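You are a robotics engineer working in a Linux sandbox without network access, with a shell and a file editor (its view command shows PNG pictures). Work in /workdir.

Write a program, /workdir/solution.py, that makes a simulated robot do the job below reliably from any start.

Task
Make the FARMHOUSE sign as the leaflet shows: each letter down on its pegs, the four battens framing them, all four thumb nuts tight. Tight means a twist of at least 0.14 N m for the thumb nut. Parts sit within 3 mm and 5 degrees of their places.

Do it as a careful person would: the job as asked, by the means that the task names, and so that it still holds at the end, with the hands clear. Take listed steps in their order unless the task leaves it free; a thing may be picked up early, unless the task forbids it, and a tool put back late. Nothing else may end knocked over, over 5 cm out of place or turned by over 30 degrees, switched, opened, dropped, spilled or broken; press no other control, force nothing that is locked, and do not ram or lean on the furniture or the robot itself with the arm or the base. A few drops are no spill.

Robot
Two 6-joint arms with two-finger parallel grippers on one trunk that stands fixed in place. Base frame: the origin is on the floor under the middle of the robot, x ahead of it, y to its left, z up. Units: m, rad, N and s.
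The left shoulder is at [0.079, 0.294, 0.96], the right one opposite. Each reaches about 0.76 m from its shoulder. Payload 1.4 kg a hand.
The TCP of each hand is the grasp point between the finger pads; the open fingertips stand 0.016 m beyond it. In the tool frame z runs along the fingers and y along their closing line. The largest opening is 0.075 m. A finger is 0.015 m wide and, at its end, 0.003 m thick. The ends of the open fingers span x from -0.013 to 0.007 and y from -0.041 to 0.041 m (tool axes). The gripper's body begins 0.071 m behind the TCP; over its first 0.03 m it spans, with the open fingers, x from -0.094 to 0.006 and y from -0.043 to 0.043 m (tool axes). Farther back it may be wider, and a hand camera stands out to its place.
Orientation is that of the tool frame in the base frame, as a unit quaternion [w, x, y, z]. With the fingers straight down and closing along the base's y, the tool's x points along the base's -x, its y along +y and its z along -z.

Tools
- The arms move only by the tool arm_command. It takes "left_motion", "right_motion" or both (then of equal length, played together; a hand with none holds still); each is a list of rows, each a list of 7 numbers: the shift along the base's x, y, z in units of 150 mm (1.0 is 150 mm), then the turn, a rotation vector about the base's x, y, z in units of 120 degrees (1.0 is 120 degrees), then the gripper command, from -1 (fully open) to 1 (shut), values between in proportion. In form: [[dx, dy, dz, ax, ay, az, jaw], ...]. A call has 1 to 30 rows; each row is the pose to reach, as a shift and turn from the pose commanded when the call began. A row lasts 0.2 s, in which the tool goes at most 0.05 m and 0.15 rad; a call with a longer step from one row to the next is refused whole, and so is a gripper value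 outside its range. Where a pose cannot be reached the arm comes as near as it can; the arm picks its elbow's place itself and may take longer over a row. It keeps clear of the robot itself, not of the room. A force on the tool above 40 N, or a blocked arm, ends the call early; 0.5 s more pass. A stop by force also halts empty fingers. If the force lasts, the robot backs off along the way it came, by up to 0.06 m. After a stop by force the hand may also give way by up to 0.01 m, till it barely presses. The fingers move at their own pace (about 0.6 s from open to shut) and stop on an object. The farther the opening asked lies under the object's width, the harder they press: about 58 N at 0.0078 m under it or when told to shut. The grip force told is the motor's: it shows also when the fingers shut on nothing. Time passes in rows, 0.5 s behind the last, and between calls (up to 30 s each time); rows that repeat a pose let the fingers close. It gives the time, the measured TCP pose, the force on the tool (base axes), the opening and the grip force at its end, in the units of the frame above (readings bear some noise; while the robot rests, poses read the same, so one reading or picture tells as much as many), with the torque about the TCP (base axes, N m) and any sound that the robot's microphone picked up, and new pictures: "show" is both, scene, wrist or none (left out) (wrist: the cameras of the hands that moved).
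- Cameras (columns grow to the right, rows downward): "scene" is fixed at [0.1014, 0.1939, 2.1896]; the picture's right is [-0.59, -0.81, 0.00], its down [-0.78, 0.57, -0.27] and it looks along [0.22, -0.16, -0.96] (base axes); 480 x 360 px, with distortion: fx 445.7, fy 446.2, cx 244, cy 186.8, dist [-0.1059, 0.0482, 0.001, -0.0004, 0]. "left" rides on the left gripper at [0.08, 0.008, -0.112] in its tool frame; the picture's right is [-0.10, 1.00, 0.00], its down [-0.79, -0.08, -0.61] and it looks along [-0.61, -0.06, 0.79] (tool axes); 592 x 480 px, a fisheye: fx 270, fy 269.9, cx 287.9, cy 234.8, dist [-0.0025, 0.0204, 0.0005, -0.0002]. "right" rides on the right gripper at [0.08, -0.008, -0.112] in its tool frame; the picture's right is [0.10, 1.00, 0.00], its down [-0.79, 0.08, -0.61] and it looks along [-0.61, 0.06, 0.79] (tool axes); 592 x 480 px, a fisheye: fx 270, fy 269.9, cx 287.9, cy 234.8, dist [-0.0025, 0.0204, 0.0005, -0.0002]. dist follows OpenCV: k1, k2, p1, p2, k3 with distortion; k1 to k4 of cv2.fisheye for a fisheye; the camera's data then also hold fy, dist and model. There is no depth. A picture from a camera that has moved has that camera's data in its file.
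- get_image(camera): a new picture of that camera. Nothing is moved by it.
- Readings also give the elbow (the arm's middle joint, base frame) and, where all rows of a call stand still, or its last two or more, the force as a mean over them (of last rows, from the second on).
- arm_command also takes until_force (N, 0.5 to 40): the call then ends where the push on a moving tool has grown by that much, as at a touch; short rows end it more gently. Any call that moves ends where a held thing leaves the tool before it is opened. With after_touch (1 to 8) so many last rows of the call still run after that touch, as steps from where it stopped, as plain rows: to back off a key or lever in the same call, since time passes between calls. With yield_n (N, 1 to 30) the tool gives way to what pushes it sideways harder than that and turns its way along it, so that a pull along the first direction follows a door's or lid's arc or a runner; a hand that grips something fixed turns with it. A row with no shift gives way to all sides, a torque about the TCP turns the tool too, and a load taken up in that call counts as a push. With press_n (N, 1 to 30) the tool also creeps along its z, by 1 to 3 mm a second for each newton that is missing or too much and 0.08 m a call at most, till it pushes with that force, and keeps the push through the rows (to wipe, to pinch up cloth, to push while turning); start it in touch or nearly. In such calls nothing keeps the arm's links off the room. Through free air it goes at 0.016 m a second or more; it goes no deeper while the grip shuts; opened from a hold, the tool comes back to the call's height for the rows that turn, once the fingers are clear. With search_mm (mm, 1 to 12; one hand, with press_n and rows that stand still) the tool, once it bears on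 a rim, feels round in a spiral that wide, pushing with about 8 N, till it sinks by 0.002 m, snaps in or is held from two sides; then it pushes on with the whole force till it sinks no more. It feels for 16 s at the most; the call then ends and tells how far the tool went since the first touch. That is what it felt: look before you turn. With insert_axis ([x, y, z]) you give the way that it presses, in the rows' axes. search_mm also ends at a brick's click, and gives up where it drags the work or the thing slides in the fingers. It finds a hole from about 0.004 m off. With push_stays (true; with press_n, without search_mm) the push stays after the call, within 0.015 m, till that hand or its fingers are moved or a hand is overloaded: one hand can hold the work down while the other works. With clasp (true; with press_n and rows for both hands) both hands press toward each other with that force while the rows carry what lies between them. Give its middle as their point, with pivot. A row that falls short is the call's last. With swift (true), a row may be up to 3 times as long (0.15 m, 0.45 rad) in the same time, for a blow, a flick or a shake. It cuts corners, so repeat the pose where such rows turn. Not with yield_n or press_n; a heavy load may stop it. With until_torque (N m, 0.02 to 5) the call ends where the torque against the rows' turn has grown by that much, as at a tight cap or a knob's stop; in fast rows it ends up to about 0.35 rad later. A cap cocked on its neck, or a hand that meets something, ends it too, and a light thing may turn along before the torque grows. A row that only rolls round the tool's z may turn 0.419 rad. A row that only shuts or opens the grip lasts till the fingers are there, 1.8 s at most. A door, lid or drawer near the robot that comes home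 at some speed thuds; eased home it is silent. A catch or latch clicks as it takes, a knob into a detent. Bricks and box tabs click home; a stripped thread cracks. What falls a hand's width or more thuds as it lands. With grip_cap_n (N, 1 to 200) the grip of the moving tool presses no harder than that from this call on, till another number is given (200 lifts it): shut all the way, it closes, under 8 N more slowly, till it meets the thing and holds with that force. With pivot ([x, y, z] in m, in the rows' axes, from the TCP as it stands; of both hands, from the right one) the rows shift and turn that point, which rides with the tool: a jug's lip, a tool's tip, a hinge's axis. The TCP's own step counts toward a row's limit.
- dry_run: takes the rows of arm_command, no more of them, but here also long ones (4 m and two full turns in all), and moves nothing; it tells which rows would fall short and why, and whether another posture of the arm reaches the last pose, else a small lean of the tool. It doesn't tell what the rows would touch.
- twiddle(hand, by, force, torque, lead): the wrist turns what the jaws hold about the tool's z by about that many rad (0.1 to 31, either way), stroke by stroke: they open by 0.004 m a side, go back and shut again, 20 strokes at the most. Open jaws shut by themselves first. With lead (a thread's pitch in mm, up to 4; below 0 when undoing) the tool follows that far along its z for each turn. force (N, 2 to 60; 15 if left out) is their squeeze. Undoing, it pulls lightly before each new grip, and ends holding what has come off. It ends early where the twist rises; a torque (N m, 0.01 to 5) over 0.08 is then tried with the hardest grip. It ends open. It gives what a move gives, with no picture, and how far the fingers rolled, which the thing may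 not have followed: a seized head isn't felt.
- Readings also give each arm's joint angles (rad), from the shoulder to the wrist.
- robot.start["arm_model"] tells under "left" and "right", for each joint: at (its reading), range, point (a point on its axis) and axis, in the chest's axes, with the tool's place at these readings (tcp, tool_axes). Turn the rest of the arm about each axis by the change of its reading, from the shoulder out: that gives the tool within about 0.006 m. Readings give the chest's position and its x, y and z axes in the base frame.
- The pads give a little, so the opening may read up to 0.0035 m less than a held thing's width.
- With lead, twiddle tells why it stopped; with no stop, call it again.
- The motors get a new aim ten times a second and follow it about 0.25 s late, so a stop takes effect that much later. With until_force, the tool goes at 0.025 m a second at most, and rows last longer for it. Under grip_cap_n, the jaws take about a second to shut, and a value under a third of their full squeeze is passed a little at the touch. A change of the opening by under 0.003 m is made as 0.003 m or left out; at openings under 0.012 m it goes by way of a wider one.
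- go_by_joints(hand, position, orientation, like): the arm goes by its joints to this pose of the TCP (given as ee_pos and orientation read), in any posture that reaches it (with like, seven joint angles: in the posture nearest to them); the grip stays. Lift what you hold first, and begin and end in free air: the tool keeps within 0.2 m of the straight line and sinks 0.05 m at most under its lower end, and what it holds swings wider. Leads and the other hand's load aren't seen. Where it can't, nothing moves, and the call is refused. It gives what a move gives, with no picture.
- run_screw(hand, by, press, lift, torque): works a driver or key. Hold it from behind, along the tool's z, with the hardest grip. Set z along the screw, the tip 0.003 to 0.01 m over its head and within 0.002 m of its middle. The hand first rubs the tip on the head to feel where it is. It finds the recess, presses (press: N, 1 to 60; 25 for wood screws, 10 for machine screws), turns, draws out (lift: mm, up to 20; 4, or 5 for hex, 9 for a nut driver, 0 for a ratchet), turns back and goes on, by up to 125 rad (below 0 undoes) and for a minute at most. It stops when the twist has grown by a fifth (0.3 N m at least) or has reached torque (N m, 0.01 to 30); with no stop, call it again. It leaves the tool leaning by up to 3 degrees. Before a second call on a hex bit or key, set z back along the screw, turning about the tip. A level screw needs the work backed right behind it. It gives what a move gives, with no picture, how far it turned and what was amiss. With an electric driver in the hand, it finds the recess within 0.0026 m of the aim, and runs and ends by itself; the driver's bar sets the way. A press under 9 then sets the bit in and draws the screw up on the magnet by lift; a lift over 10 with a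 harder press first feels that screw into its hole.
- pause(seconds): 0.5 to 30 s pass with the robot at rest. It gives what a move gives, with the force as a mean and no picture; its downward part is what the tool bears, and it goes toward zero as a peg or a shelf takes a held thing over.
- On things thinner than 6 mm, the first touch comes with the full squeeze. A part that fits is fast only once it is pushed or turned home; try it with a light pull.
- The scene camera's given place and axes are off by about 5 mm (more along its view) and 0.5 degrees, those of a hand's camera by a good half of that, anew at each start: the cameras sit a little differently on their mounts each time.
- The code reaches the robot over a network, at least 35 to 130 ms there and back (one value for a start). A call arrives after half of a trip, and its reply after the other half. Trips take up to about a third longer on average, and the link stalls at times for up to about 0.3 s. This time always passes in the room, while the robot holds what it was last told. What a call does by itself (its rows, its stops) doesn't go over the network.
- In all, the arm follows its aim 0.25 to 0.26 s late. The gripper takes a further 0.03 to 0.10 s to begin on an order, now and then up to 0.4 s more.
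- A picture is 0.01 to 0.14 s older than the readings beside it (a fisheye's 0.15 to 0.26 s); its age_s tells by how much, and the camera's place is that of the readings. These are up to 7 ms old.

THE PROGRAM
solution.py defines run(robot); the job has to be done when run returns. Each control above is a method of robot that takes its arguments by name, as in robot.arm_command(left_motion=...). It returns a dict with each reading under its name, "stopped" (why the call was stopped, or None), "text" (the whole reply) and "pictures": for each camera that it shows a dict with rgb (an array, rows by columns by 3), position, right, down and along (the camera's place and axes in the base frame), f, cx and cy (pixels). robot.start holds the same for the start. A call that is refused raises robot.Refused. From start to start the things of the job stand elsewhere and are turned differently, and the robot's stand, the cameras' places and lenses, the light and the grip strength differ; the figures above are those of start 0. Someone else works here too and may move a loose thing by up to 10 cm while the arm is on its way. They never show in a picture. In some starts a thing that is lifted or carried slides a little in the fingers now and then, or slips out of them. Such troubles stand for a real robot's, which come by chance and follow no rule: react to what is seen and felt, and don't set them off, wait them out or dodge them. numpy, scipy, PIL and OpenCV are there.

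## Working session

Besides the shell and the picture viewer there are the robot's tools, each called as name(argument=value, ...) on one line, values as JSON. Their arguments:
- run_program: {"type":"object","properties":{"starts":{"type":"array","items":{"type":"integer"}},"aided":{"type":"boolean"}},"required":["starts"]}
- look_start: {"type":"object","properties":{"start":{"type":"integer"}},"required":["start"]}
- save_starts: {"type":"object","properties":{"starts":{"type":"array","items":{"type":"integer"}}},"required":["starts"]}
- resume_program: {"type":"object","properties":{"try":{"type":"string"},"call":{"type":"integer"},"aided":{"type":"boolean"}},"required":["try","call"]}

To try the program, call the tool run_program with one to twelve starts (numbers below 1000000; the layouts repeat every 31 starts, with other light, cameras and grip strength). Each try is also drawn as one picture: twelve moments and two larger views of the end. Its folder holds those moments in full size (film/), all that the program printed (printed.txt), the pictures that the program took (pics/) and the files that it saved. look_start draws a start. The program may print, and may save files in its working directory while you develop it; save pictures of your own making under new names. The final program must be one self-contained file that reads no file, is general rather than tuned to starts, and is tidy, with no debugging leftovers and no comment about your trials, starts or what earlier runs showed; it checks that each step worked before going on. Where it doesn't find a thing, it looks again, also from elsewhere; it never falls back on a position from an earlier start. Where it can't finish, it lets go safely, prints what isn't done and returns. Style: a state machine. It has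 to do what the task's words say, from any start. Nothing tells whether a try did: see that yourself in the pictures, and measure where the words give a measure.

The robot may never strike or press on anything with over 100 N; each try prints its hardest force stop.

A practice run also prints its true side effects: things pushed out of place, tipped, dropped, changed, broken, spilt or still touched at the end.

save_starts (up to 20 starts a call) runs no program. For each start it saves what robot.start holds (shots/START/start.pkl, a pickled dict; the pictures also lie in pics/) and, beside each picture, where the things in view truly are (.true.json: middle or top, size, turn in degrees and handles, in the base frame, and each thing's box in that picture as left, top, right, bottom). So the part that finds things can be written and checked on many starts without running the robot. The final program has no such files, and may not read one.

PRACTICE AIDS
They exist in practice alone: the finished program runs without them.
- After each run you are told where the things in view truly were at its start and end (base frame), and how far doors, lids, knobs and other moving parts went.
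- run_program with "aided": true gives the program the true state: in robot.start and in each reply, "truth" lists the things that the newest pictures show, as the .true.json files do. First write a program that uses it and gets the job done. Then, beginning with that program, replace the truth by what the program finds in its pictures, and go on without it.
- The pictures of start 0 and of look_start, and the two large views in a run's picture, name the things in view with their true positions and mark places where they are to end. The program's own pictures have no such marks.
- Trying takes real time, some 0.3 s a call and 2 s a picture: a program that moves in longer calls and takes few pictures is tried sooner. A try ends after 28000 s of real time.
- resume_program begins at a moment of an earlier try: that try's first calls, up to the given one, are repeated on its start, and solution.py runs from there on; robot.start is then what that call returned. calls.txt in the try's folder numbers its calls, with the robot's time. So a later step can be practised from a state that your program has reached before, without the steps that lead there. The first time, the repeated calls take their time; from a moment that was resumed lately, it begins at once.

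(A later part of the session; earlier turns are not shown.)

run_program(starts=[67,71,85,65,75,74,16,39,82,32,89,79])

```text
start 67: the program ran to its end; ended at 481 s after 315 calls; force stops 0; side effects: none; picture: runs/031_start67/film.png
truly, at the start (base frame, m): short batten middle [0.572, 0.448, 0.747], turned -89.0 degrees; tin f letter middle [0.352, 0.171, 0.747], turned 71.0 degrees; tin a letter middle [0.418, 0.437, 0.746], turned -55.0 degrees; long batten middle [0.674, 0.007, 0.747], turned -90.0 degrees; tin r letter middle [0.392, 0.349, 0.746], turned -87.0 degrees; tin h letter middle [0.392, 0.1, 0.746], turned -85.0 degrees; short batten middle [0.38, -0.399, 0.747], turned -154.0 degrees; tin o letter middle [0.387, -0.319, 0.746], turned -100.0 degrees; tin u letter middle [0.526, -0.421, 0.744], turned 108.0 degrees; long batten middle [0.624, 0.027, 0.747], turned -90.0 degrees; tin s letter middle [0.392, -0.066, 0.746], turned -86.0 degrees; tin e letter middle [0.392, -0.232, 0.746], turned -88.0 degrees; tin m letter middle [0.392, 0.017, 0.746], turned -92.0 degrees; thumb nut middle [0.744, 0.373, 0.739], turned -71.0 degrees; thumb nut middle [0.775, -0.31, 0.739], turned 63.0 degrees; thumb nut middle [0.51, 0.425, 0.747], turned -91.0 degrees
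truly, at the end (base frame, m): short batten middle [0.516, 0.305, 0.757], turned -180.0 degrees; tin f letter middle [0.352, 0.171, 0.747], turned 71.0 degrees; tin a letter middle [0.418, 0.437, 0.746], turned -55.0 degrees; long batten middle [0.459, 0.015, 0.757], turned -90.0 degrees; tin r letter middle [0.392, 0.349, 0.746], turned -87.0 degrees; tin h letter middle [0.392, 0.1, 0.746], turned -85.0 degrees; short batten middle [0.517, -0.276, 0.757], turned 180.0 degrees; tin o letter middle [0.387, -0.319, 0.746], turned -100.0 degrees; tin u letter middle [0.526, -0.421, 0.744], turned 108.0 degrees; long batten middle [0.574, 0.015, 0.757], turned -90.0 degrees; tin s letter middle [0.392, -0.066, 0.746], turned -86.0 degrees; tin e letter middle [0.392, -0.232, 0.746], turned -88.0 degrees; tin m letter middle [0.392, 0.017, 0.746], turned -92.0 degrees; thumb nut middle [0.744, 0.373, 0.739], turned -71.0 degrees; thumb nut middle [0.775, -0.31, 0.739], turned 63.0 degrees; thumb nut middle [0.51, 0.425, 0.747], turned -91.0 degrees

start 71: the program ran to its end; ended at 568 s after 320 calls; force stops 0; side effects: none; picture: runs/031_start71/film.png
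truly, at the start (base frame, m): short batten middle [0.374, 0.329, 0.747], turned 107.0 degrees; tin f letter middle [0.36, 0.138, 0.746], turned -51.0 degrees; tin a letter middle [0.392, 0.216, 0.746], turned -94.0 degrees; long batten middle [0.674, -0.043, 0.747], turned -90.0 degrees; tin r letter middle [0.522, 0.383, 0.746], turned -135.0 degrees; tin h letter middle [0.392, 0.05, 0.746], turned -85.0 degrees; short batten middle [0.621, -0.477, 0.746], turned 71.0 degrees; tin o letter middle [0.366, -0.197, 0.746], turned 129.0 degrees; tin u letter middle [0.38, -0.273, 0.746], turned -99.0 degrees; long batten middle [0.717, -0.126, 0.739], turned -91.0 degrees; tin s letter middle [0.392, -0.116, 0.746], turned -86.0 degrees; tin e letter middle [0.472, -0.46, 0.746], turned 138.0 degrees; tin m letter middle [0.373, -0.041, 0.746], turned 107.0 degrees; thumb nut middle [0.779, 0.274, 0.739], turned -52.0 degrees; thumb nut middle [0.614, -0.341, 0.747], turned 2.0 degrees; thumb nut middle [0.467, 0.319, 0.747], turned 166.0 degrees
truly, at the end (base frame, m): short batten middle [0.517, 0.257, 0.757], turned 179.0 degrees; tin f letter middle [0.36, 0.138, 0.746], turned -51.0 degrees; tin a letter middle [0.392, 0.216, 0.746], turned -94.0 degrees; long batten middle [0.57, -0.033, 0.757], turned -91.0 degrees; tin r letter middle [0.522, 0.383, 0.746], turned -135.0 degrees; tin h letter middle [0.392, 0.05, 0.746], turned -85.0 degrees; short batten middle [0.508, -0.322, 0.757], turned -1.0 degrees; tin o letter middle [0.366, -0.197, 0.746], turned 129.0 degrees; tin u letter middle [0.38, -0.273, 0.746], turned -99.0 degrees; long batten middle [0.704, -0.125, 0.739], turned -90.0 degrees; tin s letter middle [0.392, -0.116, 0.746], turned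 -86.0 degrees; tin e letter middle [0.472, -0.46, 0.746], turned 138.0 degrees; tin m letter middle [0.373, -0.041, 0.746], turned 107.0 degrees; thumb nut middle [0.779, 0.274, 0.739], turned -52.0 degrees; thumb nut middle [0.614, -0.341, 0.747], turned 2.0 degrees; thumb nut middle [0.467, 0.319, 0.747], turned 166.0 degrees

start 85: the program ran to its end; ended at 679 s after 367 calls; force stops 0; side effects: none; picture: runs/031_start85/film.png
truly, at the start (base frame, m): short batten middle [0.517, 0.365, 0.747], turned 0.0 degrees; tin f letter middle [0.335, 0.19, 0.743], turned 179.0 degrees; tin a letter middle [0.409, 0.428, 0.746], turned -72.0 degrees; long batten middle [0.638, 0.086, 0.747], turned 91.0 degrees; tin r letter middle [0.63, 0.447, 0.746], turned -44.0 degrees; tin h letter middle [0.369, 0.276, 0.746], turned -58.0 degrees; short batten middle [0.62, -0.431, 0.745], turned -122.0 degrees; tin o letter middle [0.352, -0.374, 0.746], turned -167.0 degrees; tin u letter middle [0.372, -0.286, 0.746], turned 14.0 degrees; long batten middle [0.619, 0.027, 0.747], turned -89.0 degrees; tin s letter middle [0.36, -0.076, 0.746], turned 112.0 degrees; tin e letter middle [0.442, -0.388, 0.746], turned -78.0 degrees; tin m letter middle [0.392, 0.017, 0.746], turned -92.0 degrees; thumb nut middle [0.786, 0.239, 0.739], turned -52.0 degrees; thumb nut middle [0.732, -0.289, 0.739], turned 105.0 degrees; thumb nut middle [0.524, 0.436, 0.747], turned -166.0 degrees
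truly, at the end (base frame, m): short batten middle [0.518, 0.307, 0.757], turned -1.0 degrees; tin f letter middle [0.335, 0.19, 0.743], turned 179.0 degrees; tin a letter middle [0.409, 0.428, 0.746], turned -72.0 degrees; long batten middle [0.646, 0.087, 0.747], turned 92.0 degrees; tin r letter middle [0.63, 0.447, 0.746], turned -44.0 degrees; tin h letter middle [0.369, 0.276, 0.746], turned -58.0 degrees; short batten middle [0.506, -0.272, 0.757], turned 179.0 degrees; tin o letter middle [0.352, -0.374, 0.746], turned -167.0 degrees; tin u letter middle [0.372, -0.286, 0.746], turned 14.0 degrees; long batten middle [0.617, 0.029, 0.748], turned -88.0 degrees; tin s letter middle [0.36, -0.076, 0.746], turned 112.0 degrees; tin e letter middle [0.442, -0.388, 0.746], turned -78.0 degrees; tin m letter middle [0.392, 0.017, 0.746], turned -92.0 degrees; thumb nut middle [0.786, 0.239, 0.739], turned -52.0 degrees; thumb nut middle [0.732, -0.289, 0.739], turned 105.0 degrees; thumb nut middle [0.524, 0.436, 0.747], turned -166.0 degrees

start 65: the program ran to its end; ended at 440 s after 246 calls; force stops 0; side effects: none; picture: runs/031_start65/film.png
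truly, at the start (base frame, m): short batten middle [0.5, 0.415, 0.744], turned 13.0 degrees; tin f letter middle [0.342, 0.133, 0.746], turned -88.0 degrees; tin a letter middle [0.341, 0.245, 0.746], turned -128.0 degrees; long batten middle [0.624, 0.043, 0.747], turned -90.0 degrees; tin r letter middle [0.375, 0.381, 0.746], turned -104.0 degrees; tin h letter middle [0.342, 0.05, 0.746], turned -85.0 degrees; short batten middle [0.474, -0.364, 0.747], turned -6.0 degrees; tin o letter middle [0.303, -0.237, 0.746], turned -139.0 degrees; tin u letter middle [0.317, -0.38, 0.746], turned 123.0 degrees; long batten middle [0.684, -0.115, 0.739], turned 89.0 degrees; tin s letter middle [0.342, -0.116, 0.746], turned -86.0 degrees; tin e letter middle [0.426, -0.444, 0.746], turned 79.0 degrees; tin m letter middle [0.349, -0.027, 0.746], turned -83.0 degrees; thumb nut middle [0.706, 0.317, 0.739], turned 134.0 degrees; thumb nut middle [0.589, -0.369, 0.747], turned -96.0 degrees; thumb nut middle [0.497, 0.321, 0.747], turned 52.0 degrees
truly, at the end (base frame, m): short batten middle [0.471, 0.257, 0.757], turned 0.0 degrees; tin f letter middle [0.342, 0.133, 0.746], turned -88.0 degrees; tin a letter middle [0.341, 0.245, 0.746], turned -128.0 degrees; long batten middle [0.529, -0.032, 0.757], turned -90.0 degrees; tin r letter middle [0.375, 0.381, 0.746], turned -104.0 degrees; tin h letter middle [0.342, 0.05, 0.746], turned -85.0 degrees; short batten middle [0.471, -0.323, 0.757], turned 0.0 degrees; tin o letter middle [0.303, -0.237, 0.746], turned -139.0 degrees; tin u letter middle [0.317, -0.38, 0.746], turned 123.0 degrees; long batten middle [0.684, -0.115, 0.739], turned 89.0 degrees; tin s letter middle [0.342, -0.116, 0.746], turned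 -86.0 degrees; tin e letter middle [0.426, -0.444, 0.746], turned 79.0 degrees; tin m letter middle [0.349, -0.027, 0.746], turned -83.0 degrees; thumb nut middle [0.706, 0.317, 0.739], turned 134.0 degrees; thumb nut middle [0.589, -0.369, 0.747], turned -96.0 degrees; thumb nut middle [0.497, 0.321, 0.747], turned 52.0 degrees

start 75: the program ran to its end; ended at 431 s after 273 calls; force stops 0; side effects: none; picture: runs/031_start75/film.png
truly, at the start (base frame, m): short batten middle [0.472, 0.229, 0.747], turned 20.0 degrees; tin f letter middle [0.324, -0.018, 0.746], turned -73.0 degrees; tin a letter middle [0.296, 0.066, 0.745], turned 1.0 degrees; long batten middle [0.624, -0.193, 0.747], turned -90.0 degrees; tin r letter middle [0.346, 0.201, 0.746], turned 76.0 degrees; tin h letter middle [0.342, -0.1, 0.746], turned -85.0 degrees; short batten middle [0.509, -0.589, 0.747], turned 124.0 degrees; tin o letter middle [0.33, -0.357, 0.746], turned 77.0 degrees; tin u letter middle [0.393, -0.599, 0.746], turned -51.0 degrees; long batten middle [0.67, -0.149, 0.739], turned -91.0 degrees; tin s letter middle [0.31, -0.272, 0.746], turned -20.0 degrees; tin e letter middle [0.328, -0.43, 0.746], turned 94.0 degrees; tin m letter middle [0.342, -0.183, 0.746], turned -92.0 degrees; thumb nut middle [0.568, 0.169, 0.747], turned -90.0 degrees; thumb nut middle [0.748, -0.477, 0.739], turned -107.0 degrees; thumb nut middle [0.451, 0.16, 0.747], turned -116.0 degrees
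truly, at the end (base frame, m): short batten middle [0.472, 0.106, 0.757], turned 0.0 degrees; tin f letter middle [0.324, -0.018, 0.746], turned -73.0 degrees; tin a letter middle [0.296, 0.066, 0.745], turned 1.0 degrees; long batten middle [0.529, -0.184, 0.757], turned -90.0 degrees; tin r letter middle [0.346, 0.201, 0.746], turned 76.0 degrees; tin h letter middle [0.342, -0.1, 0.746], turned -85.0 degrees; short batten middle [0.47, -0.473, 0.757], turned 180.0 degrees; tin o letter middle [0.33, -0.357, 0.746], turned 77.0 degrees; tin u letter middle [0.39, -0.53, 0.746], turned -41.0 degrees; long batten middle [0.654, -0.146, 0.739], turned -91.0 degrees; tin s letter middle [0.31, -0.272, 0.746], turned -20.0 degrees; tin e letter middle [0.328, -0.43, 0.746], turned 94.0 degrees; tin m letter middle [0.342, -0.183, 0.746], turned -92.0 degrees; thumb nut middle [0.568, 0.169, 0.747], turned -90.0 degrees; thumb nut middle [0.748, -0.477, 0.739], turned -107.0 degrees; thumb nut middle [0.451, 0.16, 0.747], turned -116.0 degrees

start 74: the program ran to its end; ended at 392 s after 235 calls; force stops 0; side effects: none; picture: runs/031_start74/film.png
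truly, at the start (base frame, m): short batten middle [0.402, 0.364, 0.745], turned -102.0 degrees; tin f letter middle [0.35, 0.241, 0.746], turned -151.0 degrees; tin a letter middle [0.323, 0.115, 0.746], turned 179.0 degrees; long batten middle [0.624, -0.093, 0.747], turned -90.0 degrees; tin r letter middle [0.55, 0.33, 0.746], turned 53.0 degrees; tin h letter middle [0.313, -0.012, 0.746], turned 98.0 degrees; short batten middle [0.442, -0.518, 0.746], turned -98.0 degrees; tin o letter middle [0.342, -0.268, 0.746], turned -94.0 degrees; tin u letter middle [0.324, -0.481, 0.746], turned 106.0 degrees; long batten middle [0.574, -0.073, 0.747], turned -90.0 degrees; tin s letter middle [0.323, -0.192, 0.746], turned -175.0 degrees; tin e letter middle [0.304, -0.335, 0.746], turned -76.0 degrees; tin m letter middle [0.342, -0.083, 0.746], turned -92.0 degrees; thumb nut middle [0.724, 0.183, 0.739], turned -109.0 degrees; thumb nut middle [0.677, -0.448, 0.739], turned -168.0 degrees; thumb nut middle [0.441, 0.252, 0.747], turned 9.0 degrees
truly, at the end (base frame, m): short batten middle [0.466, 0.208, 0.757], turned -180.0 degrees; tin f letter middle [0.35, 0.241, 0.746], turned -151.0 degrees; tin a letter middle [0.323, 0.115, 0.746], turned 179.0 degrees; long batten middle [0.409, -0.083, 0.757], turned -90.0 degrees; tin r letter middle [0.55, 0.33, 0.746], turned 53.0 degrees; tin h letter middle [0.313, -0.012, 0.746], turned 98.0 degrees; short batten middle [0.467, -0.372, 0.757], turned 0.0 degrees; tin o letter middle [0.342, -0.268, 0.746], turned -94.0 degrees; tin u letter middle [0.324, -0.481, 0.746], turned 106.0 degrees; long batten middle [0.525, -0.082, 0.757], turned -90.0 degrees; tin s letter middle [0.323, -0.192, 0.746],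 turned -175.0 degrees; tin e letter middle [0.304, -0.335, 0.746], turned -76.0 degrees; tin m letter middle [0.342, -0.083, 0.746], turned -92.0 degrees; thumb nut middle [0.724, 0.183, 0.739], turned -109.0 degrees; thumb nut middle [0.677, -0.448, 0.739], turned -168.0 degrees; thumb nut middle [0.441, 0.252, 0.747], turned 9.0 degrees

start 16: the program ran to its end; ended at 299 s after 192 calls; force stops 0; side effects: none; picture: runs/031_start16/film.png
truly, at the start (base frame, m): short batten middle [0.439, 0.363, 0.745], turned 100.0 degrees; tin f letter middle [0.351, 0.067, 0.746], turned 92.0 degrees; tin a letter middle [0.334, 0.2, 0.746], turned -92.0 degrees; long batten middle [0.624, -0.093, 0.747], turned -90.0 degrees; tin r letter middle [0.298, 0.27, 0.746], turned 178.0 degrees; tin h letter middle [0.342, 0.0, 0.746], turned -85.0 degrees; short batten middle [0.467, -0.431, 0.747], turned 0.0 degrees; tin o letter middle [0.33, -0.245, 0.746], turned -38.0 degrees; tin u letter middle [0.334, -0.338, 0.746], turned -149.0 degrees; long batten middle [0.574, -0.073, 0.747], turned -90.0 degrees; tin s letter middle [0.342, -0.166, 0.746], turned -86.0 degrees; tin e letter middle [0.405, -0.518, 0.745], turned 141.0 degrees; tin m letter middle [0.327, -0.084, 0.746], turned 174.0 degrees; thumb nut middle [0.749, 0.208, 0.739], turned -65.0 degrees; thumb nut middle [0.611, -0.443, 0.747], turned -156.0 degrees; thumb nut middle [0.386, 0.305, 0.747], turned 17.0 degrees
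truly, at the end (base frame, m): short batten middle [0.465, 0.208, 0.757], turned -180.0 degrees; tin f letter middle [0.351, 0.067, 0.746], turned 92.0 degrees; tin a letter middle [0.334, 0.2, 0.746], turned -91.0 degrees; long batten middle [0.408, -0.082, 0.757], turned -90.0 degrees; tin r letter middle [0.298, 0.27, 0.746], turned 178.0 degrees; tin h letter middle [0.342, 0.0, 0.746], turned -85.0 degrees; short batten middle [0.466, -0.372, 0.757], turned 0.0 degrees; tin o letter middle [0.33, -0.245, 0.746], turned -38.0 degrees; tin u letter middle [0.334, -0.338, 0.746], turned -149.0 degrees; long batten middle [0.523, -0.083, 0.757], turned -90.0 degrees; tin s letter middle [0.342, -0.166, 0.746], turned -86.0 degrees; tin e letter middle [0.405, -0.518, 0.745], turned 141.0 degrees; tin m letter middle [0.327, -0.084, 0.746], turned 174.0 degrees; thumb nut middle [0.749, 0.208, 0.739], turned -65.0 degrees; thumb nut middle [0.611, -0.443, 0.747], turned -156.0 degrees; thumb nut middle [0.386, 0.305, 0.747], turned 17.0 degrees

start 39: the program ran to its end; ended at 317 s after 209 calls; force stops 0; side effects: none; picture: runs/031_start39/film.png
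truly, at the start (base frame, m): short batten middle [0.65, 0.252, 0.745], turned -106.0 degrees; tin f letter middle [0.304, 0.121, 0.746], turned -18.0 degrees; tin a letter middle [0.302, 0.291, 0.746], turned 50.0 degrees; long batten middle [0.624, -0.143, 0.747], turned -90.0 degrees; tin r letter middle [0.413, 0.268, 0.746], turned 1.0 degrees; tin h letter middle [0.305, -0.218, 0.746], turned 137.0 degrees; short batten middle [0.461, -0.55, 0.747], turned -160.0 degrees; tin o letter middle [0.342, -0.299, 0.746], turned -95.0 degrees; tin u letter middle [0.303, -0.486, 0.746], turned 115.0 degrees; long batten middle [0.574, -0.123, 0.747], turned -90.0 degrees; tin s letter middle [0.297, -0.407, 0.745], turned 16.0 degrees; tin e letter middle [0.623, -0.549, 0.746], turned 171.0 degrees; tin m letter middle [0.342, -0.133, 0.746], turned -92.0 degrees; thumb nut middle [0.705, 0.161, 0.739], turned 75.0 degrees; thumb nut middle [0.749, -0.423, 0.739], turned 80.0 degrees; thumb nut middle [0.492, 0.289, 0.747], turned 4.0 degrees
truly, at the end (base frame, m): short batten middle [0.768, 0.272, 0.739], turned -110.0 degrees; tin f letter middle [0.304, 0.121, 0.746], turned -18.0 degrees; tin a letter middle [0.302, 0.291, 0.746], turned 50.0 degrees; long batten middle [0.624, -0.143, 0.747], turned -90.0 degrees; tin r letter middle [0.413, 0.268, 0.746], turned 1.0 degrees; tin h letter middle [0.305, -0.218, 0.746], turned 137.0 degrees; short batten middle [0.467, -0.422, 0.757], turned -180.0 degrees; tin o letter middle [0.342, -0.299, 0.746], turned -95.0 degrees; tin u letter middle [0.303, -0.486, 0.746], turned 115.0 degrees; long batten middle [0.574, -0.123, 0.747], turned -90.0 degrees; tin s letter middle [0.297, -0.407, 0.745], turned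 16.0 degrees; tin e letter middle [0.623, -0.549, 0.746], turned 171.0 degrees; tin m letter middle [0.342, -0.133, 0.746], turned -92.0 degrees; thumb nut middle [0.705, 0.161, 0.739], turned 75.0 degrees; thumb nut middle [0.749, -0.423, 0.739], turned 80.0 degrees; thumb nut middle [0.492, 0.289, 0.747], turned 4.0 degrees

start 82: the program ran to its end; ended at 375 s after 233 calls; force stops 0; side effects: none; picture: runs/031_start82/film.png
truly, at the start (base frame, m): short batten middle [0.647, 0.336, 0.746], turned 57.0 degrees; tin f letter middle [0.342, 0.083, 0.746], turned -88.0 degrees; tin a letter middle [0.324, 0.304, 0.746], turned 47.0 degrees; long batten middle [0.624, -0.093, 0.747], turned -90.0 degrees; tin r letter middle [0.411, 0.274, 0.746], turned 86.0 degrees; tin h letter middle [0.35, -0.011, 0.746], turned -171.0 degrees; short batten middle [0.562, -0.532, 0.745], turned -91.0 degrees; tin o letter middle [0.348, -0.262, 0.746], turned 161.0 degrees; tin u letter middle [0.358, -0.479, 0.746], turned 69.0 degrees; long batten middle [0.574, -0.073, 0.747], turned -90.0 degrees; tin s letter middle [0.342, -0.166, 0.746], turned -86.0 degrees; tin e letter middle [0.348, -0.368, 0.746], turned 28.0 degrees; tin m letter middle [0.342, -0.083, 0.746], turned -92.0 degrees; thumb nut middle [0.668, 0.156, 0.739], turned 61.0 degrees; thumb nut middle [0.672, -0.13, 0.739], turned 147.0 degrees; thumb nut middle [0.491, 0.328, 0.747], turned -131.0 degrees
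truly, at the end (base frame, m): short batten middle [0.464, 0.207, 0.757], turned -1.0 degrees; tin f letter middle [0.342, 0.083, 0.746], turned -88.0 degrees; tin a letter middle [0.324, 0.304, 0.746], turned 47.0 degrees; long batten middle [0.404, -0.082, 0.757], turned -90.0 degrees; tin r letter middle [0.411, 0.274, 0.746], turned 86.0 degrees; tin h letter middle [0.35, -0.011, 0.746], turned -171.0 degrees; short batten middle [0.46, -0.373, 0.757], turned 0.0 degrees; tin o letter middle [0.348, -0.262, 0.746], turned 161.0 degrees; tin u letter middle [0.358, -0.479, 0.746], turned 69.0 degrees; long batten middle [0.519, -0.083, 0.757], turned -90.0 degrees; tin s letter middle [0.342, -0.166, 0.746], turned -86.0 degrees; tin e letter middle [0.348, -0.368, 0.746], turned 28.0 degrees; tin m letter middle [0.342, -0.083, 0.746], turned -92.0 degrees; thumb nut middle [0.676, 0.1, 0.739], turned 62.0 degrees; thumb nut middle [0.672, -0.13, 0.739], turned 147.0 degrees; thumb nut middle [0.491, 0.328, 0.747], turned -131.0 degrees

start 32: the program ran to its end; ended at 440 s after 275 calls; force stops 0; side effects: none; picture: runs/031_start32/film.png
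truly, at the start (base frame, m): short batten middle [0.492, 0.265, 0.747], turned -100.0 degrees; tin f letter middle [0.342, 0.033, 0.746], turned -88.0 degrees; tin a letter middle [0.345, 0.099, 0.746], turned -82.0 degrees; long batten middle [0.624, -0.143, 0.747], turned -90.0 degrees; tin r letter middle [0.356, 0.294, 0.746], turned -72.0 degrees; tin h letter middle [0.342, -0.05, 0.746], turned -85.0 degrees; short batten middle [0.467, -0.481, 0.747], turned 0.0 degrees; tin o letter middle [0.304, -0.331, 0.746], turned 52.0 degrees; tin u letter middle [0.352, -0.426, 0.746], turned 24.0 degrees; long batten middle [0.574, -0.123, 0.747], turned -90.0 degrees; tin s letter middle [0.305, -0.218, 0.746], turned 51.0 degrees; tin e letter middle [0.536, -0.568, 0.745], turned 157.0 degrees; tin m letter middle [0.342, -0.133, 0.746], turned -92.0 degrees; thumb nut middle [0.627, 0.231, 0.747], turned 45.0 degrees; thumb nut middle [0.637, -0.492, 0.747], turned -134.0 degrees; thumb nut middle [0.585, 0.255, 0.747], turned -25.0 degrees
truly, at the end (base frame, m): short batten middle [0.467, 0.157, 0.757], turned -180.0 degrees; tin f letter middle [0.342, 0.033, 0.746], turned -88.0 degrees; tin a letter middle [0.345, 0.099, 0.746], turned -82.0 degrees; long batten middle [0.408, -0.133, 0.757], turned -90.0 degrees; tin r letter middle [0.356, 0.294, 0.746], turned -72.0 degrees; tin h letter middle [0.342, -0.05, 0.746], turned -85.0 degrees; short batten middle [0.466, -0.423, 0.757], turned 0.0 degrees; tin o letter middle [0.304, -0.331, 0.746], turned 52.0 degrees; tin u letter middle [0.352, -0.426, 0.746], turned 24.0 degrees; long batten middle [0.524, -0.132, 0.757], turned -90.0 degrees; tin s letter middle [0.305, -0.218, 0.746], turned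 51.0 degrees; tin e letter middle [0.536, -0.568, 0.745], turned 157.0 degrees; tin m letter middle [0.342, -0.133, 0.746], turned -92.0 degrees; thumb nut middle [0.627, 0.231, 0.747], turned 45.0 degrees; thumb nut middle [0.637, -0.492, 0.747], turned -134.0 degrees; thumb nut middle [0.585, 0.255, 0.747], turned -25.0 degrees

start 89: the program ran to its end; ended at 378 s after 218 calls; force stops 0; side effects: none; picture: runs/031_start89/film.png
truly, at the start (base frame, m): short batten middle [0.467, 0.265, 0.747], turned 0.0 degrees; tin f letter middle [0.472, 0.337, 0.746], turned -145.0 degrees; tin a letter middle [0.34, 0.189, 0.746], turned -174.0 degrees; long batten middle [0.624, -0.093, 0.747], turned -90.0 degrees; tin r letter middle [0.318, 0.278, 0.746], turned -132.0 degrees; tin h letter middle [0.342, 0.0, 0.746], turned -85.0 degrees; short batten middle [0.48, -0.492, 0.747], turned 166.0 degrees; tin o letter middle [0.31, -0.319, 0.746], turned -140.0 degrees; tin u letter middle [0.31, -0.408, 0.746], turned -52.0 degrees; long batten middle [0.574, -0.073, 0.747], turned -90.0 degrees; tin s letter middle [0.342, -0.166, 0.746], turned -86.0 degrees; tin e letter middle [0.361, -0.518, 0.745], turned 74.0 degrees; tin m letter middle [0.342, -0.083, 0.746], turned -92.0 degrees; thumb nut middle [0.685, -0.056, 0.739], turned 112.0 degrees; thumb nut middle [0.601, -0.421, 0.747], turned 81.0 degrees; thumb nut middle [0.555, 0.341, 0.747], turned 25.0 degrees
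truly, at the end (base frame, m): short batten middle [0.465, 0.208, 0.757], turned 0.0 degrees; tin a letter middle [0.34, 0.189, 0.746], turned -174.0 degrees; long batten middle [0.406, -0.082, 0.757], turned -90.0 degrees; tin r letter middle [0.318, 0.278, 0.746], turned -132.0 degrees; tin h letter middle [0.342, 0.0, 0.746], turned -85.0 degrees; short batten middle [0.464, -0.372, 0.757], turned 180.0 degrees; tin o letter middle [0.31, -0.319, 0.746], turned -140.0 degrees; tin u letter middle [0.31, -0.408, 0.746], turned -52.0 degrees; long batten middle [0.522, -0.083, 0.757], turned -90.0 degrees; tin s letter middle [0.342, -0.166, 0.746], turned -86.0 degrees; tin e letter middle [0.361, -0.519, 0.745], turned 75.0 degrees; tin m letter middle [0.342, -0.083, 0.746], turned -92.0 degrees; thumb nut middle [0.685, -0.056, 0.739], turned 112.0 degrees; thumb nut middle [0.601, -0.421, 0.747], turned 81.0 degrees; thumb nut middle [0.589, -0.546, 0.739], turned -13.0 degrees; sign board middle [0.464, -0.082, 0.756], turned -90.0 degrees

start 79: the program ran to its end; ended at 442 s after 255 calls; force stops 0; side effects: none; picture: runs/031_start79/film.png
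truly, at the start (base frame, m): short batten middle [0.467, 0.315, 0.747], turned 0.0 degrees; tin f letter middle [0.342, 0.133, 0.746], turned -88.0 degrees; tin a letter middle [0.475, 0.413, 0.742], turned 64.0 degrees; long batten middle [0.624, -0.043, 0.747], turned -90.0 degrees; tin r letter middle [0.333, 0.358, 0.746], turned 100.0 degrees; tin h letter middle [0.342, 0.05, 0.746], turned -85.0 degrees; short batten middle [0.607, -0.441, 0.747], turned 51.0 degrees; tin o letter middle [0.343, -0.102, 0.746], turned 179.0 degrees; tin u letter middle [0.322, -0.351, 0.746], turned -2.0 degrees; long batten middle [0.574, -0.023, 0.747], turned -90.0 degrees; tin s letter middle [0.355, -0.436, 0.746], turned 17.0 degrees; tin e letter middle [0.342, -0.282, 0.746], turned -88.0 degrees; tin m letter middle [0.326, -0.023, 0.746], turned -9.0 degrees; thumb nut middle [0.637, 0.313, 0.747], turned -135.0 degrees; thumb nut middle [0.73, -0.284, 0.739], turned -39.0 degrees; thumb nut middle [0.575, 0.438, 0.741], turned 157.0 degrees
truly, at the end (base frame, m): short batten middle [0.466, 0.256, 0.757], turned -1.0 degrees; tin f letter middle [0.342, 0.133, 0.746], turned -88.0 degrees; tin a letter middle [0.475, 0.414, 0.742], turned 65.0 degrees; long batten middle [0.404, -0.034, 0.757], turned -91.0 degrees; tin r letter middle [0.333, 0.358, 0.746], turned 100.0 degrees; tin h letter middle [0.342, 0.05, 0.746], turned -85.0 degrees; short batten middle [0.456, -0.325, 0.757], turned 0.0 degrees; tin o letter middle [0.343, -0.102, 0.746], turned 179.0 degrees; tin u letter middle [0.322, -0.351, 0.746], turned -2.0 degrees; long batten middle [0.519, -0.035, 0.757], turned -91.0 degrees; tin s letter middle [0.355, -0.436, 0.746], turned 17.0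 degrees; tin e letter middle [0.342, -0.282, 0.746], turned -88.0 degrees; tin m letter middle [0.326, -0.023, 0.746], turned -9.0 degrees; thumb nut middle [0.637, 0.313, 0.747], turned -135.0 degrees; thumb nut middle [0.73, -0.284, 0.739], turned -39.0 degrees; thumb nut middle [0.575, 0.438, 0.741], turned 157.0 degrees
```

```bash
cd /workdir; for s in 67 71 85 65 75 74 16 39 82 32 89 79; do echo "== $s"; grep -E "^(approach|PRINT|drag|retry|end|seek|survey|doubt)" runs/031_start$s/trace.txt | cut -c1-170; done
```

```text
== 67
survey 26 t49 rt73 
approach 52 t109 rt184 short batten  cost0.1 at(416,-137,-1) yaw116 tilt0 right w20 o36 p10 l0
approach 78 t139 rt254 short batten  cost1.4 at(-434,54,-1) yaw-0 tilt8 left w20 o36 p22 l-6
approach 108 t172 rt326 long batten  cost4.5 at(-9,107,-1) yaw0 tilt0 left w20 o48 p10 l18 right w20 o48 p28 l-18
PRINT carry: the long batten sits otherwise in the fingers than planned
seek 134 t210 rt405 
survey 142 t230 rt432 
approach 161 t256 rt481 long batten  cost4.6 at(-8,108,-1) yaw0 tilt0 left w20 o48 p10 l18 right w20 o48 p38 l-18
PRINT carry: the long batten sits otherwise in the fingers than planned
seek 186 t295 rt613 
survey 194 t315 rt656 
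approach 213 t339 rt722 long batten  cost5.0 at(-10,109,-1) yaw0 tilt0 left w20 o48 p18 l24 right w20 o48 p27 l-24
approach 271 t408 rt1110 long batten  cost3.5 at(12,157,-1) yaw0 tilt0 left w20 o48 p9 l30 right w20 o48 p9 l-30
end 315 board [ 0.5139  0.0298  0.7519 -1.5364]
== 71
survey 27 t53 rt78 
approach 56 t117 rt201 short batten  cost0.1 at(-362,-143,-1) yaw17 tilt0 left w20 o36 p10 l0
approach 86 t153 rt283 short batten  cost2.9 at(445,103,-2) yaw161 tilt6 right w20 o48 p15 l-23
retry 114 t204 rt425 
retry 130 t232 rt528 
retry 144 t258 rt666 
seek 161 t282 rt801 
survey 161 t282 rt801 
approach 179 t299 rt854 long batten  cost6.1 at(12,162,-1) yaw-0 tilt0 left w20 o48 p26 l30 right w20 o48 p17 l-30
drag 211 t342 rt1033 
seek 222 t364 rt1087 
survey 230 t382 rt1126 
doubt 253 t425 rt1251 
seek 253 t425 rt1251 
survey 260 t443 rt1297 
drag 271 t469 rt1359 
PRINT drag: the long batten lies otherwise than planned
doubt 282 t486 rt1394 
seek 282 t486 rt1394 
survey 290 t504 rt1436 
end 320 board [ 0.5162 -0.0296  0.7479 -1.5832]
== 85
survey 26 t51 rt74 
approach 74 t162 rt253 short batten  cost0.1 at(-348,1,-1) yaw90 tilt0 left w20 o36 p10 l-0
approach 100 t195 rt325 short batten  cost2.5 at(449,102,-2) yaw148 tilt6 right w20 o48 p24 l-16
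retry 126 t243 rt448 
retry 142 t271 rt528 
approach 160 t285 rt584 long batten  cost6.9 at(-48,102,-1) yaw1 tilt0 left w20 o48 p-0 l24 right w20 o48 p18 l-24
PRINT approach: the long batten does not show where it should be
seek 165 t300 rt598 
approach 180 t319 rt643 long batten  cost5.0 at(-10,108,-1) yaw2 tilt6 left w20 o36 p9 l30 right w20 o36 p9 l-30
PRINT grip: the fingers stand on the long batten
approach 203 t346 rt750 long batten  cost5.1 at(-12,106,-1) yaw2 tilt0 left w20 o48 p27 l24 right w20 o48 p27 l-24
PRINT carry: the long batten does not show where it should be
seek 227 t388 rt943 
survey 235 t407 rt985 
approach 288 t509 rt1227 long batten  cost5.1 at(-29,105,-2) yaw2 tilt8 left w20 o48 p-10 l22 right w20 o48 p18 l-22
PRINT approach: the long batten does not show where it should be
seek 293 t522 rt1253 
approach 308 t541 rt1309 long batten  cost1.0 at(6,84,17) yaw4 tilt6 left w20 o36 p9 l12 right w20 o36 p11 l-12
PRINT approach: the long batten does not show where it should be
seek 312 t552 rt1331 
survey 319 t571 rt1376 
end 367 board [ 0.5089  0.0188  0.7514 -1.581 ]
== 65
survey 26 t49 rt71 
approach 67 t140 rt220 short batten  cost0.1 at(-448,33,-4) yaw103 tilt11 left w20 o36 p7 l-11
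approach 95 t173 rt290 short batten  cost0.1 at(331,7,-1) yaw83 tilt0 right w20 o36 p10 l-0
approach 124 t201 rt364 long batten  cost2.5 at(-76,157,-1) yaw1 tilt0 left w20 o48 p10 l18 right w20 o48 p10 l-18
retry 157 t272 rt681 
retry 169 t311 rt991 
PRINT align: the long batten does not show where it should be
seek 183 t332 rt1116 
approach 199 t351 rt1163 long batten  cost2.7 at(-82,160,-1) yaw0 tilt0 left w20 o48 p19 l18 right w20 o48 p28 l-18
end 246 board [ 0.4716 -0.0364  0.7474 -1.5767]
== 75
survey 25 t46 rt70 
approach 56 t118 rt204 short batten  cost0.6 at(409,42,-1) yaw34 tilt0 right w20 o36 p30 l0
approach 80 t149 rt274 short batten  cost0.1 at(-412,5,-1) yaw110 tilt0 left w20 o36 p10 l-0
approach 109 t175 rt345 long batten  cost3.1 at(11,160,-2) yaw-0 tilt5 left w20 o36 p36 l23 right w20 o36 p9 l-23
approach 168 t262 rt716 long batten  cost4.2 at(-26,204,-9) yaw0 tilt0 left w20 o48 p34 l30 right w20 o48 p0 l-30
PRINT carry: the long batten does not show where it should be
seek 192 t298 rt818 
survey 195 t308 rt839 
drag 206 t335 rt901 
seek 217 t356 rt956 
approach 230 t367 rt983 long batten  cost3.3 at(-37,173,-1) yaw0 tilt0 left w20 o48 p27 l24 right w20 o48 p-0 l-24
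PRINT approach: the long batten lies otherwise than planned
doubt 236 t379 rt1004 
seek 236 t379 rt1004 
approach 247 t388 rt1026 long batten  cost3.4 at(-37,173,-1) yaw0 tilt0 left w20 o48 p27 l24 right w20 o48 p-0 l-24
PRINT approach: the long batten lies otherwise than planned
doubt 253 t399 rt1048 
seek 253 t399 rt1048 
approach 264 t408 rt1067 long batten  cost3.4 at(-36,173,-1) yaw0 tilt0 left w20 o48 p27 l24 right w20 o48 p-0 l-24
PRINT approach: the long batten lies otherwise than planned
doubt 270 t420 rt1090 
PRINT Not done: F, A, R, M, H, O, U, S, E, long batten, thumb nut, thumb nut, thumb nut, thumb nut
end 273 board [ 0.4742 -0.1897  0.7469 -1.5857]
== 74
survey 26 t48 rt75 
approach 52 t108 rt182 short batten  cost0.1 at(439,-27,-0) yaw172 tilt6 right w20 o36 p4 l-1
retry 78 t168 rt351 
retry 91 t208 rt475 
approach 106 t223 rt518 short batten  cost0.1 at(-447,-65,0) yaw167 tilt8 left w20 o36 p2 l-2
approach 133 t251 rt598 long batten  cost0.8 at(-10,103,-1) yaw0 tilt0 left w20 o36 p30 l-0 right w20 o36 p10 l0
retry 163 t313 rt953 
approach 184 t326 rt1052 long batten  cost2.8 at(16,152,-1) yaw0 tilt0 left w20 o48 p10 l18 right w20 o36 p28 l-18
PRINT approach: the long batten does not show where it should be
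seek 189 t335 rt1068 
approach 202 t349 rt1103 long batten  cost3.9 at(21,155,-1) yaw0 tilt0 left w20 o48 p9 l24 right w20 o36 p-11 l-24
end 235 board [ 0.4535 -0.0805  0.7509 -1.5713]
== 16
survey 26 t48 rt71 
approach 55 t110 rt184 short batten  cost0.1 at(350,0,-1) yaw90 tilt0 right w20 o36 p10 l0
approach 79 t138 rt246 short batten  cost0.1 at(-446,-28,-3) yaw10 tilt6 left w20 o36 p16 l-0
approach 106 t166 rt314 long batten  cost0.9 at(-13,105,-1) yaw-0 tilt0 left w20 o36 p20 l6 right w20 o36 p10 l-6
retry 134 t225 rt526 
approach 157 t244 rt670 long batten  cost2.2 at(11,155,-1) yaw0 tilt0 left w20 o48 p19 l18 right w20 o48 p10 l-18
end 192 board [ 0.4582 -0.087   0.7486 -1.5745]
== 39
survey 26 t49 rt73 
approach 56 t113 rt196 short batten  cost0.1 at(417,-6,-1) yaw109 tilt0 right w20 o36 p10 l0
approach 82 t144 rt265 short batten  cost3.7 at(-385,183,-4) yaw166 tilt11 left w20 o48 p2 l20
PRINT approach: the short batten does not show where it should be
seek 87 t153 rt277 
approach 94 t159 rt288 short batten  cost4.4 at(-417,255,-9) yaw162 tilt0 left w20 o48 p8 l36
PRINT grip: the move ended early: stopped in row 2 (left hand): the held thing left the tool; the commanded pose is now the measured one
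approach 116 t183 rt320 short batten  cost4.7 at(-415,256,-9) yaw164 tilt0 left w20 o48 p26 l-30
PRINT approach: the short batten does not show where it should be
seek 121 t197 rt334 
approach 127 t202 rt342 short batten  cost5.0 at(-411,275,-9) yaw160 tilt0 left w20 o48 p-0 l36
PRINT grip: the move ended early: stopped in row 3 (left hand): the held thing left the tool; the commanded pose is now the measured one
approach 149 t230 rt374 short batten  cost6.6 at(-407,282,-9) yaw161 tilt0 left w20 o48 p16 l-36
PRINT approach: the short batten lies otherwise than planned
doubt 154 t242 rt386 
seek 154 t242 rt386 
approach 160 t247 rt391 short batten  cost8.7 at(-406,295,-9) yaw159 tilt0 left w20 o48 p24 l-36
PRINT approach: the short batten does not show where it should be
seek 164 t256 rt400 
approach 170 t260 rt405 short batten  cost8.8 at(-407,295,-9) yaw159 tilt0 left w20 o48 p24 l-36
PRINT approach: the short batten does not show where it should be
seek 174 t269 rt413 
approach 180 t273 rt420 short batten  cost8.4 at(-406,294,-9) yaw158 tilt0 left w20 o48 p24 l-36
PRINT approach: the short batten does not show where it should be
seek 184 t282 rt428 
approach 190 t286 rt436 short batten  cost8.7 at(-406,296,-9) yaw158 tilt0 left w20 o48 p24 l-36
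PRINT approach: the short batten does not show where it should be
seek 194 t295 rt445 
approach 200 t299 rt455 short batten  cost8.8 at(-406,296,-9) yaw158 tilt0 left w20 o48 p24 l-36
PRINT approach: the short batten lies otherwise than planned
PRINT Not done: F, A, R, M, H, O, U, S, E, short batten, long batten, long batten, thumb nut, thumb nut, thumb nut, thumb nut
end 209 board [ 0.4672 -0.1185  0.7485 -1.538 ]
== 82
survey 26 t48 rt77 
approach 54 t110 rt198 short batten  cost2.1 at(448,95,-3) yaw-1 tilt6 right w20 o36 p34 l7
retry 81 t174 rt400 
approach 100 t197 rt459 short batten  cost2.5 at(-420,176,-2) yaw147 tilt8 left w20 o36 p35 l-5
approach 131 t237 rt580 long batten  cost1.2 at(-9,107,-1) yaw-0 tilt0 left w20 o36 p20 l6 right w20 o36 p10 l-6
retry 159 t296 rt939 
approach 183 t314 rt1078 long batten  cost2.4 at(16,157,-1) yaw0 tilt0 left w20 o48 p10 l18 right w20 o48 p10 l-18
PRINT approach: the long batten does not show where it should be
seek 189 t324 rt1098 
approach 200 t333 rt1120 long batten  cost2.5 at(-2,161,-1) yaw-0 tilt0 left w20 o48 p19 l18 right w20 o48 p10 l-18
end 233 board [ 0.4676 -0.0668  0.7482 -1.5357]
== 32
survey 25 t46 rt69 
approach 55 t114 rt193 short batten  cost0.1 at(348,0,-1) yaw90 tilt0 right w20 o36 p10 l0
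approach 83 t145 rt260 short batten  cost0.1 at(-398,25,-1) yaw170 tilt0 left w20 o36 p10 l0
approach 112 t175 rt333 long batten  cost1.4 at(-9,107,-1) yaw-0 tilt0 left w20 o36 p40 l6 right w20 o36 p10 l-6
retry 150 t240 rt565 
approach 187 t279 rt854 long batten  cost2.5 at(-1,150,-1) yaw-0 tilt0 left w20 o48 p28 l18 right w20 o48 p10 l-18
PRINT approach: the long batten lies otherwise than planned
approach 204 t292 rt889 long batten  cost2.7 at(10,155,-1) yaw-0 tilt0 left w20 o48 p38 l18 right w20 o48 p10 l-18
retry 239 t359 rt1283 
retry 254 t400 rt1568 
end 275 board [ 0.4676 -0.143   0.7497 -1.5913]
== 89
survey 26 t50 rt72 
approach 52 t105 rt165 short batten  cost0.1 at(358,45,-1) yaw79 tilt0 right w20 o36 p10 l-0
approach 76 t134 rt228 short batten  cost0.1 at(-348,0,-1) yaw90 tilt0 left w20 o36 p10 l-0
approach 105 t162 rt296 long batten  cost0.9 at(-12,105,-1) yaw0 tilt0 left w20 o36 p20 l6 right w20 o36 p10 l-6
retry 136 t224 rt523 
retry 151 t266 rt784 
approach 177 t314 rt1133 long batten  cost2.2 at(11,155,-1) yaw0 tilt0 left w20 o48 p19 l18 right w20 o48 p10 l-18
end 218 board [ 0.4583 -0.0852  0.751  -1.5813]
== 79
survey 26 t48 rt76 
approach 74 t152 rt254 short batten  cost1.7 at(405,137,-1) yaw141 tilt0 right w20 o36 p40 l-6
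retry 100 t210 rt439 
approach 125 t263 rt668 short batten  cost0.1 at(-348,0,-1) yaw89 tilt0 left w20 o36 p10 l-0
approach 154 t289 rt779 long batten  cost1.2 at(-7,107,-1) yaw0 tilt0 left w20 o36 p20 l6 right w20 o36 p10 l-6
approach 196 t354 rt1192 long batten  cost2.3 at(7,155,-1) yaw-0 tilt0 left w20 o48 p10 l18 right w20 o48 p10 l-18
PRINT approach: the long batten lies otherwise than planned
approach 210 t364 rt1216 long batten  cost2.3 at(3,161,-1) yaw1 tilt0 left w20 o48 p10 l18 right w20 o48 p10 l-18
retry 242 t429 rt1648 
end 255 board [ 0.4629 -0.0443  0.7487 -1.6028]
```

```bash
cd /workdir; t(){ awk -v a=$2 -v b=$3 '/^[a-z_]+ [0-9]+ t/{n=$2} n>=a&&n<=b' runs/031_start$1/trace.txt | cut -c1-150; }; t 67 108 130; echo; t 67 213 315
```

```text
approach 108 t172 rt326 long batten  cost4.5 at(-9,107,-1) yaw0 tilt0 left w20 o48 p10 l18 right w20 o48 p28 l-18
  see 112 l 0.72/215 (-0.1,0.4,-1.0) o48.0
    fit long batten 0.98/161 (-0.1,-0.0,-3.1) tilt2.0
  see 113 r 0.86/429 (0.0,0.9,-0.2) o48.0
    fit long batten 1.00/144 (-0.9,-0.3,0.0) tilt0.3
  see 115 l 0.74/184 (0.0,-0.3,-0.6) o48.0
    fit long batten 0.97/150 (0.4,0.2,0.5) tilt2.0
  see 116 r 0.85/354 (0.1,-0.5,-0.3) o48.0
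    fit long batten 1.00/139 (-0.8,0.1,-0.5) tilt0.4
grip 118 t186 rt346 
    move 120 (-1.1,-1.6,1.8) F[-4.4, -0.6, 6.8] (-0.4,0.1,0.9) F[-3.9, -1.3, 7.8]
    move 123 (-0.6,-3.2,-5.3) F[-0.3, -1.5, -4.7] (0.6,-2.4,-4.7) F[0.5, 0.5, -4.9]
carry 123 t196 rt373 
  see 124 l 0.72/182 (0.5,0.0,-1.4) o19.5
    fit long batten 0.96/69 (-0.2,0.0,2.7) tilt17.5
  see 125 r 0.85/370 (0.9,-1.3,-0.5) o19.5
    fit long batten 1.00/88 (-0.3,0.1,2.8) tilt17.8
!! Trouble the long batten sits otherwise in the fingers than planned 125
PRINT carry: the long batten sits otherwise in the fingers than planned
recover 125 t196 rt376 
put_back 125 t196 rt376 
let_go 128 t203 rt387 

approach 213 t339 rt722 long batten  cost5.0 at(-10,109,-1) yaw0 tilt0 left w20 o48 p18 l24 right w20 o48 p27 l-24
  see 217 l 0.78/231 (-0.1,0.3,-0.3) o48.5
    fit long batten 0.91/144 (2.0,3.0,-4.0) tilt7.9
  see 218 r 0.88/399 (-0.8,-0.2,-0.5) o48.4
    fit long batten 0.94/147 (0.2,-1.6,0.3) tilt2.0
  see 220 l 0.76/135 (1.0,0.5,1.0) o48.5
    fit long batten 0.96/165 (0.0,-2.2,2.3) tilt0.6
  see 221 r 0.81/249 (-0.0,0.2,0.2) o48.4
    fit long batten 0.99/155 (-1.5,-0.3,-0.1) tilt0.5
grip 222 t353 rt757 
    move 224 (0.1,-0.9,0.4) F[0.1, -1.6, 7.8] (0.4,1.5,0.6) F[-6.7, 0.0, 5.1]
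    move 227 (0.3,-3.6,-5.7) F[-0.4, -1.2, -4.4] (0.4,-3.3,-7.1) F[0.0, 1.2, -4.7]
carry 227 t361 rt803 
  see 228 l 0.74/183 (-0.9,-0.2,-0.5) o19.4
    fit long batten 0.93/81 (0.9,1.1,-4.0) tilt18.7
  see 229 r 0.80/303 (-0.7,-0.7,0.4) o19.4
    fit long batten 1.00/96 (-0.3,1.4,-3.7) tilt20.0
align 231 t366 rt823 
  see 232 l 0.83/349 (-0.5,-0.1,0.4) o19.2
    fit long batten 1.00/93 (-0.4,-3.2,42.6) tilt0.3
  see 233 r 0.81/483 (-0.5,-0.8,-0.4) o19.2
    fit long batten 0.96/91 (-1.2,-2.3,42.2) tilt0.8
  see 235 l 0.85/290 (-0.0,-0.6,-0.0) o19.2
    fit long batten 0.98/92 (-0.0,-2.2,21.9) tilt0.7
  see 236 r 0.82/428 (-0.6,-0.3,-0.6) o19.2
    fit long batten 0.98/93 (-0.5,0.4,21.4) tilt0.3
  see 238 l 0.88/308 (-0.5,-0.1,0.7) o19.2
    fit long batten 0.87/74 (-0.9,-3.4,23.8) tilt1.2
  see 239 r 0.80/421 (0.0,-0.7,-0.1) o19.2
    fit long batten 0.94/90 (1.0,-3.0,21.6) tilt1.5
  see 241 l 0.87/304 (-0.3,-0.8,0.2) o19.2
    fit long batten 0.90/80 (0.3,-2.8,20.9) tilt1.2
  see 242 r 0.84/426 (-0.0,-0.8,-0.3) o19.2
    fit long batten 0.94/91 (2.2,-2.9,19.5) tilt1.8
  see 244 l 0.86/298 (-0.3,-0.2,0.7) o19.2
    fit long batten 0.90/78 (-0.5,-2.5,21.6) tilt2.2
  see 245 r 0.83/425 (0.3,-0.8,-0.0) o19.2
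    fit long batten 0.94/91 (1.6,-2.6,18.8) tilt2.4
  see 247 l 0.85/297 (0.3,-1.1,-0.3) o19.2
    fit long batten 0.92/81 (0.7,-2.0,19.9) tilt2.1
  see 248 r 0.85/441 (0.3,-1.2,-0.2) o19.2
    fit long batten 0.98/94 (1.7,-3.7,19.2) tilt1.9
  see 250 l 0.85/295 (0.0,-0.8,0.2) o19.2
    fit long batten 0.91/83 (-1.3,-1.2,22.0) tilt1.2
  see 251 r 0.81/425 (0.5,-0.9,0.1) o19.2
    fit long batten 1.00/96 (0.6,-2.9,19.9) tilt2.1
insert 251 t378 rt904 
at_tips 251 t378 rt904 
rub 252 t380 rt915 
at_tips 252 t380 rt915 
at_tips 252 t380 rt915 
at_tips 253 t385 rt947 
at_tips 254 t390 rt979 
at_tips 255 t395 rt1015 
at_tips 256 t400 rt1050 
at_tips 257 t401 rt1057 
interlock 257 t401 rt1057 
    move 258 (0.9,2.6,2.3) F[11.2, 1.1, 2.8] (1.2,0.7,0.9) F[-5.6, -1.6, 8.5]
release 258 t404 rt1084 
check 261 t408 rt1101 
  see 262 l 0.81/332 (-3.3,-1.6,-1.7) o27.2
    fit long batten 1.00/112 (0.0,0.2,-0.3) tilt0.0
  see 263 r 0.84/590 (-2.3,-2.1,-0.0) o27.2
    fit long batten 1.00/114 (0.0,0.5,-0.2) tilt0.0
choose 263 t408 rt1106 
vet 263 t408 rt1107 
approach 271 t408 rt1110 long batten  cost3.5 at(12,157,-1) yaw0 tilt0 left w20 o48 p9 l30 right w20 o48 p9 l-30
  see 274 l 0.74/128 (-2.2,-0.2,-0.0) o48.2
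    fit long batten 0.98/197 (-3.4,-0.1,-3.1) tilt0.6
  see 275 r 0.71/112 (-1.9,-0.5,0.2) o48.2
    fit long batten 1.00/198 (-3.9,-1.5,1.2) tilt0.3
  see 277 l 0.76/87 (-1.5,0.1,0.8) o48.2
    fit long batten 1.00/205 (0.3,0.2,-0.0) tilt0.3
  see 278 r 0.70/81 (-0.8,0.0,0.6) o48.2
    fit long batten 1.00/186 (-0.5,-0.2,-0.3) tilt0.4
grip 279 t419 rt1143 
    move 281 (0.1,0.7,1.5) F[-9.9, 0.7, 6.0] (0.7,-0.2,-0.8) F[-1.4, -1.3, 6.4]
    move 284 (-2.4,-4.5,-6.7) F[0.3, 0.9, -4.3] (-0.5,-3.8,-7.3) F[5.5, 0.4, -5.5]
carry 284 t428 rt1198 
  see 285 l 0.79/93 (0.3,-0.4,-0.2) o19.4
    fit long batten 0.96/77 (0.7,4.5,-9.8) tilt23.3
  see 286 r 0.68/78 (0.1,-0.4,0.2) o19.4
    fit long batten 0.95/75 (-0.9,5.0,-7.2) tilt29.9
align 288 t434 rt1224 
  see 289 l 0.82/345 (-0.1,1.3,-0.4) o19.2
    fit long batten 0.99/83 (-1.4,-3.3,43.4) tilt3.9
  see 290 r 0.80/345 (-0.9,-0.3,-0.3) o19.2
    fit long batten 0.99/75 (-1.1,-2.9,43.2) tilt3.2
  see 292 l 0.83/314 (-0.4,0.8,-0.7) o19.2
    fit long batten 0.98/83 (-0.6,-2.9,23.0) tilt4.7
  see 293 r 0.84/316 (-1.0,0.6,0.3) o19.2
    fit long batten 1.00/77 (-0.5,-1.5,23.4) tilt3.5
  see 295 l 0.78/298 (-0.7,0.9,-1.0) o19.2
    fit long batten 0.93/78 (0.3,-3.3,22.0) tilt4.4
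  see 296 r 0.85/316 (-1.0,-0.2,0.1) o19.2
    fit long batten 0.96/74 (0.2,-3.3,22.8) tilt3.9
  see 298 l 0.81/306 (-0.4,1.0,-0.4) o19.2
    fit long batten 0.95/80 (0.5,-2.2,22.8) tilt5.2
  see 299 r 0.84/309 (-1.3,-0.1,0.3) o19.2
    fit long batten 0.99/76 (0.2,-1.9,23.3) tilt4.2
insert 299 t440 rt1267 
at_tips 299 t440 rt1267 
rub 300 t442 rt1279 
at_tips 300 t442 rt1279 
at_tips 300 t442 rt1279 
at_tips 301 t447 rt1317 
at_tips 302 t452 rt1354 
at_tips 303 t457 rt1390 
at_tips 304 t462 rt1428 
at_tips 305 t467 rt1468 
at_tips 306 t468 rt1476 
interlock 306 t468 rt1476 
    move 307 (1.0,0.3,0.9) F[6.2, -0.6, 2.0] (-0.0,-1.0,9.1) F[7.2, 0.0, 7.0]
    move 309 (0.0,0.3,-2.0) F[0.6, 0.6, -4.4] (1.0,0.7,-0.9) F[2.0, 1.8, -4.0]
    move 310 (-0.3,-2.4,-0.7) F[-2.7, 1.9, 5.3] (-0.9,-2.2,0.9) F[1.3, -0.4, 10.5]
release 310 t476 rt1549 
check 313 t481 rt1567 
  see 314 l 0.80/308 (-0.2,1.9,0.1) o27.1
    fit long batten 1.00/113 (-0.0,0.4,0.1) tilt0.0
  see 315 r 0.83/310 (-1.0,0.9,0.0) o27.1
    fit long batten 1.00/113 (0.0,-0.2,0.2) tilt0.0
choose 315 t481 rt1572 
end 315 board [ 0.5139  0.0298  0.7519 -1.5364]
```

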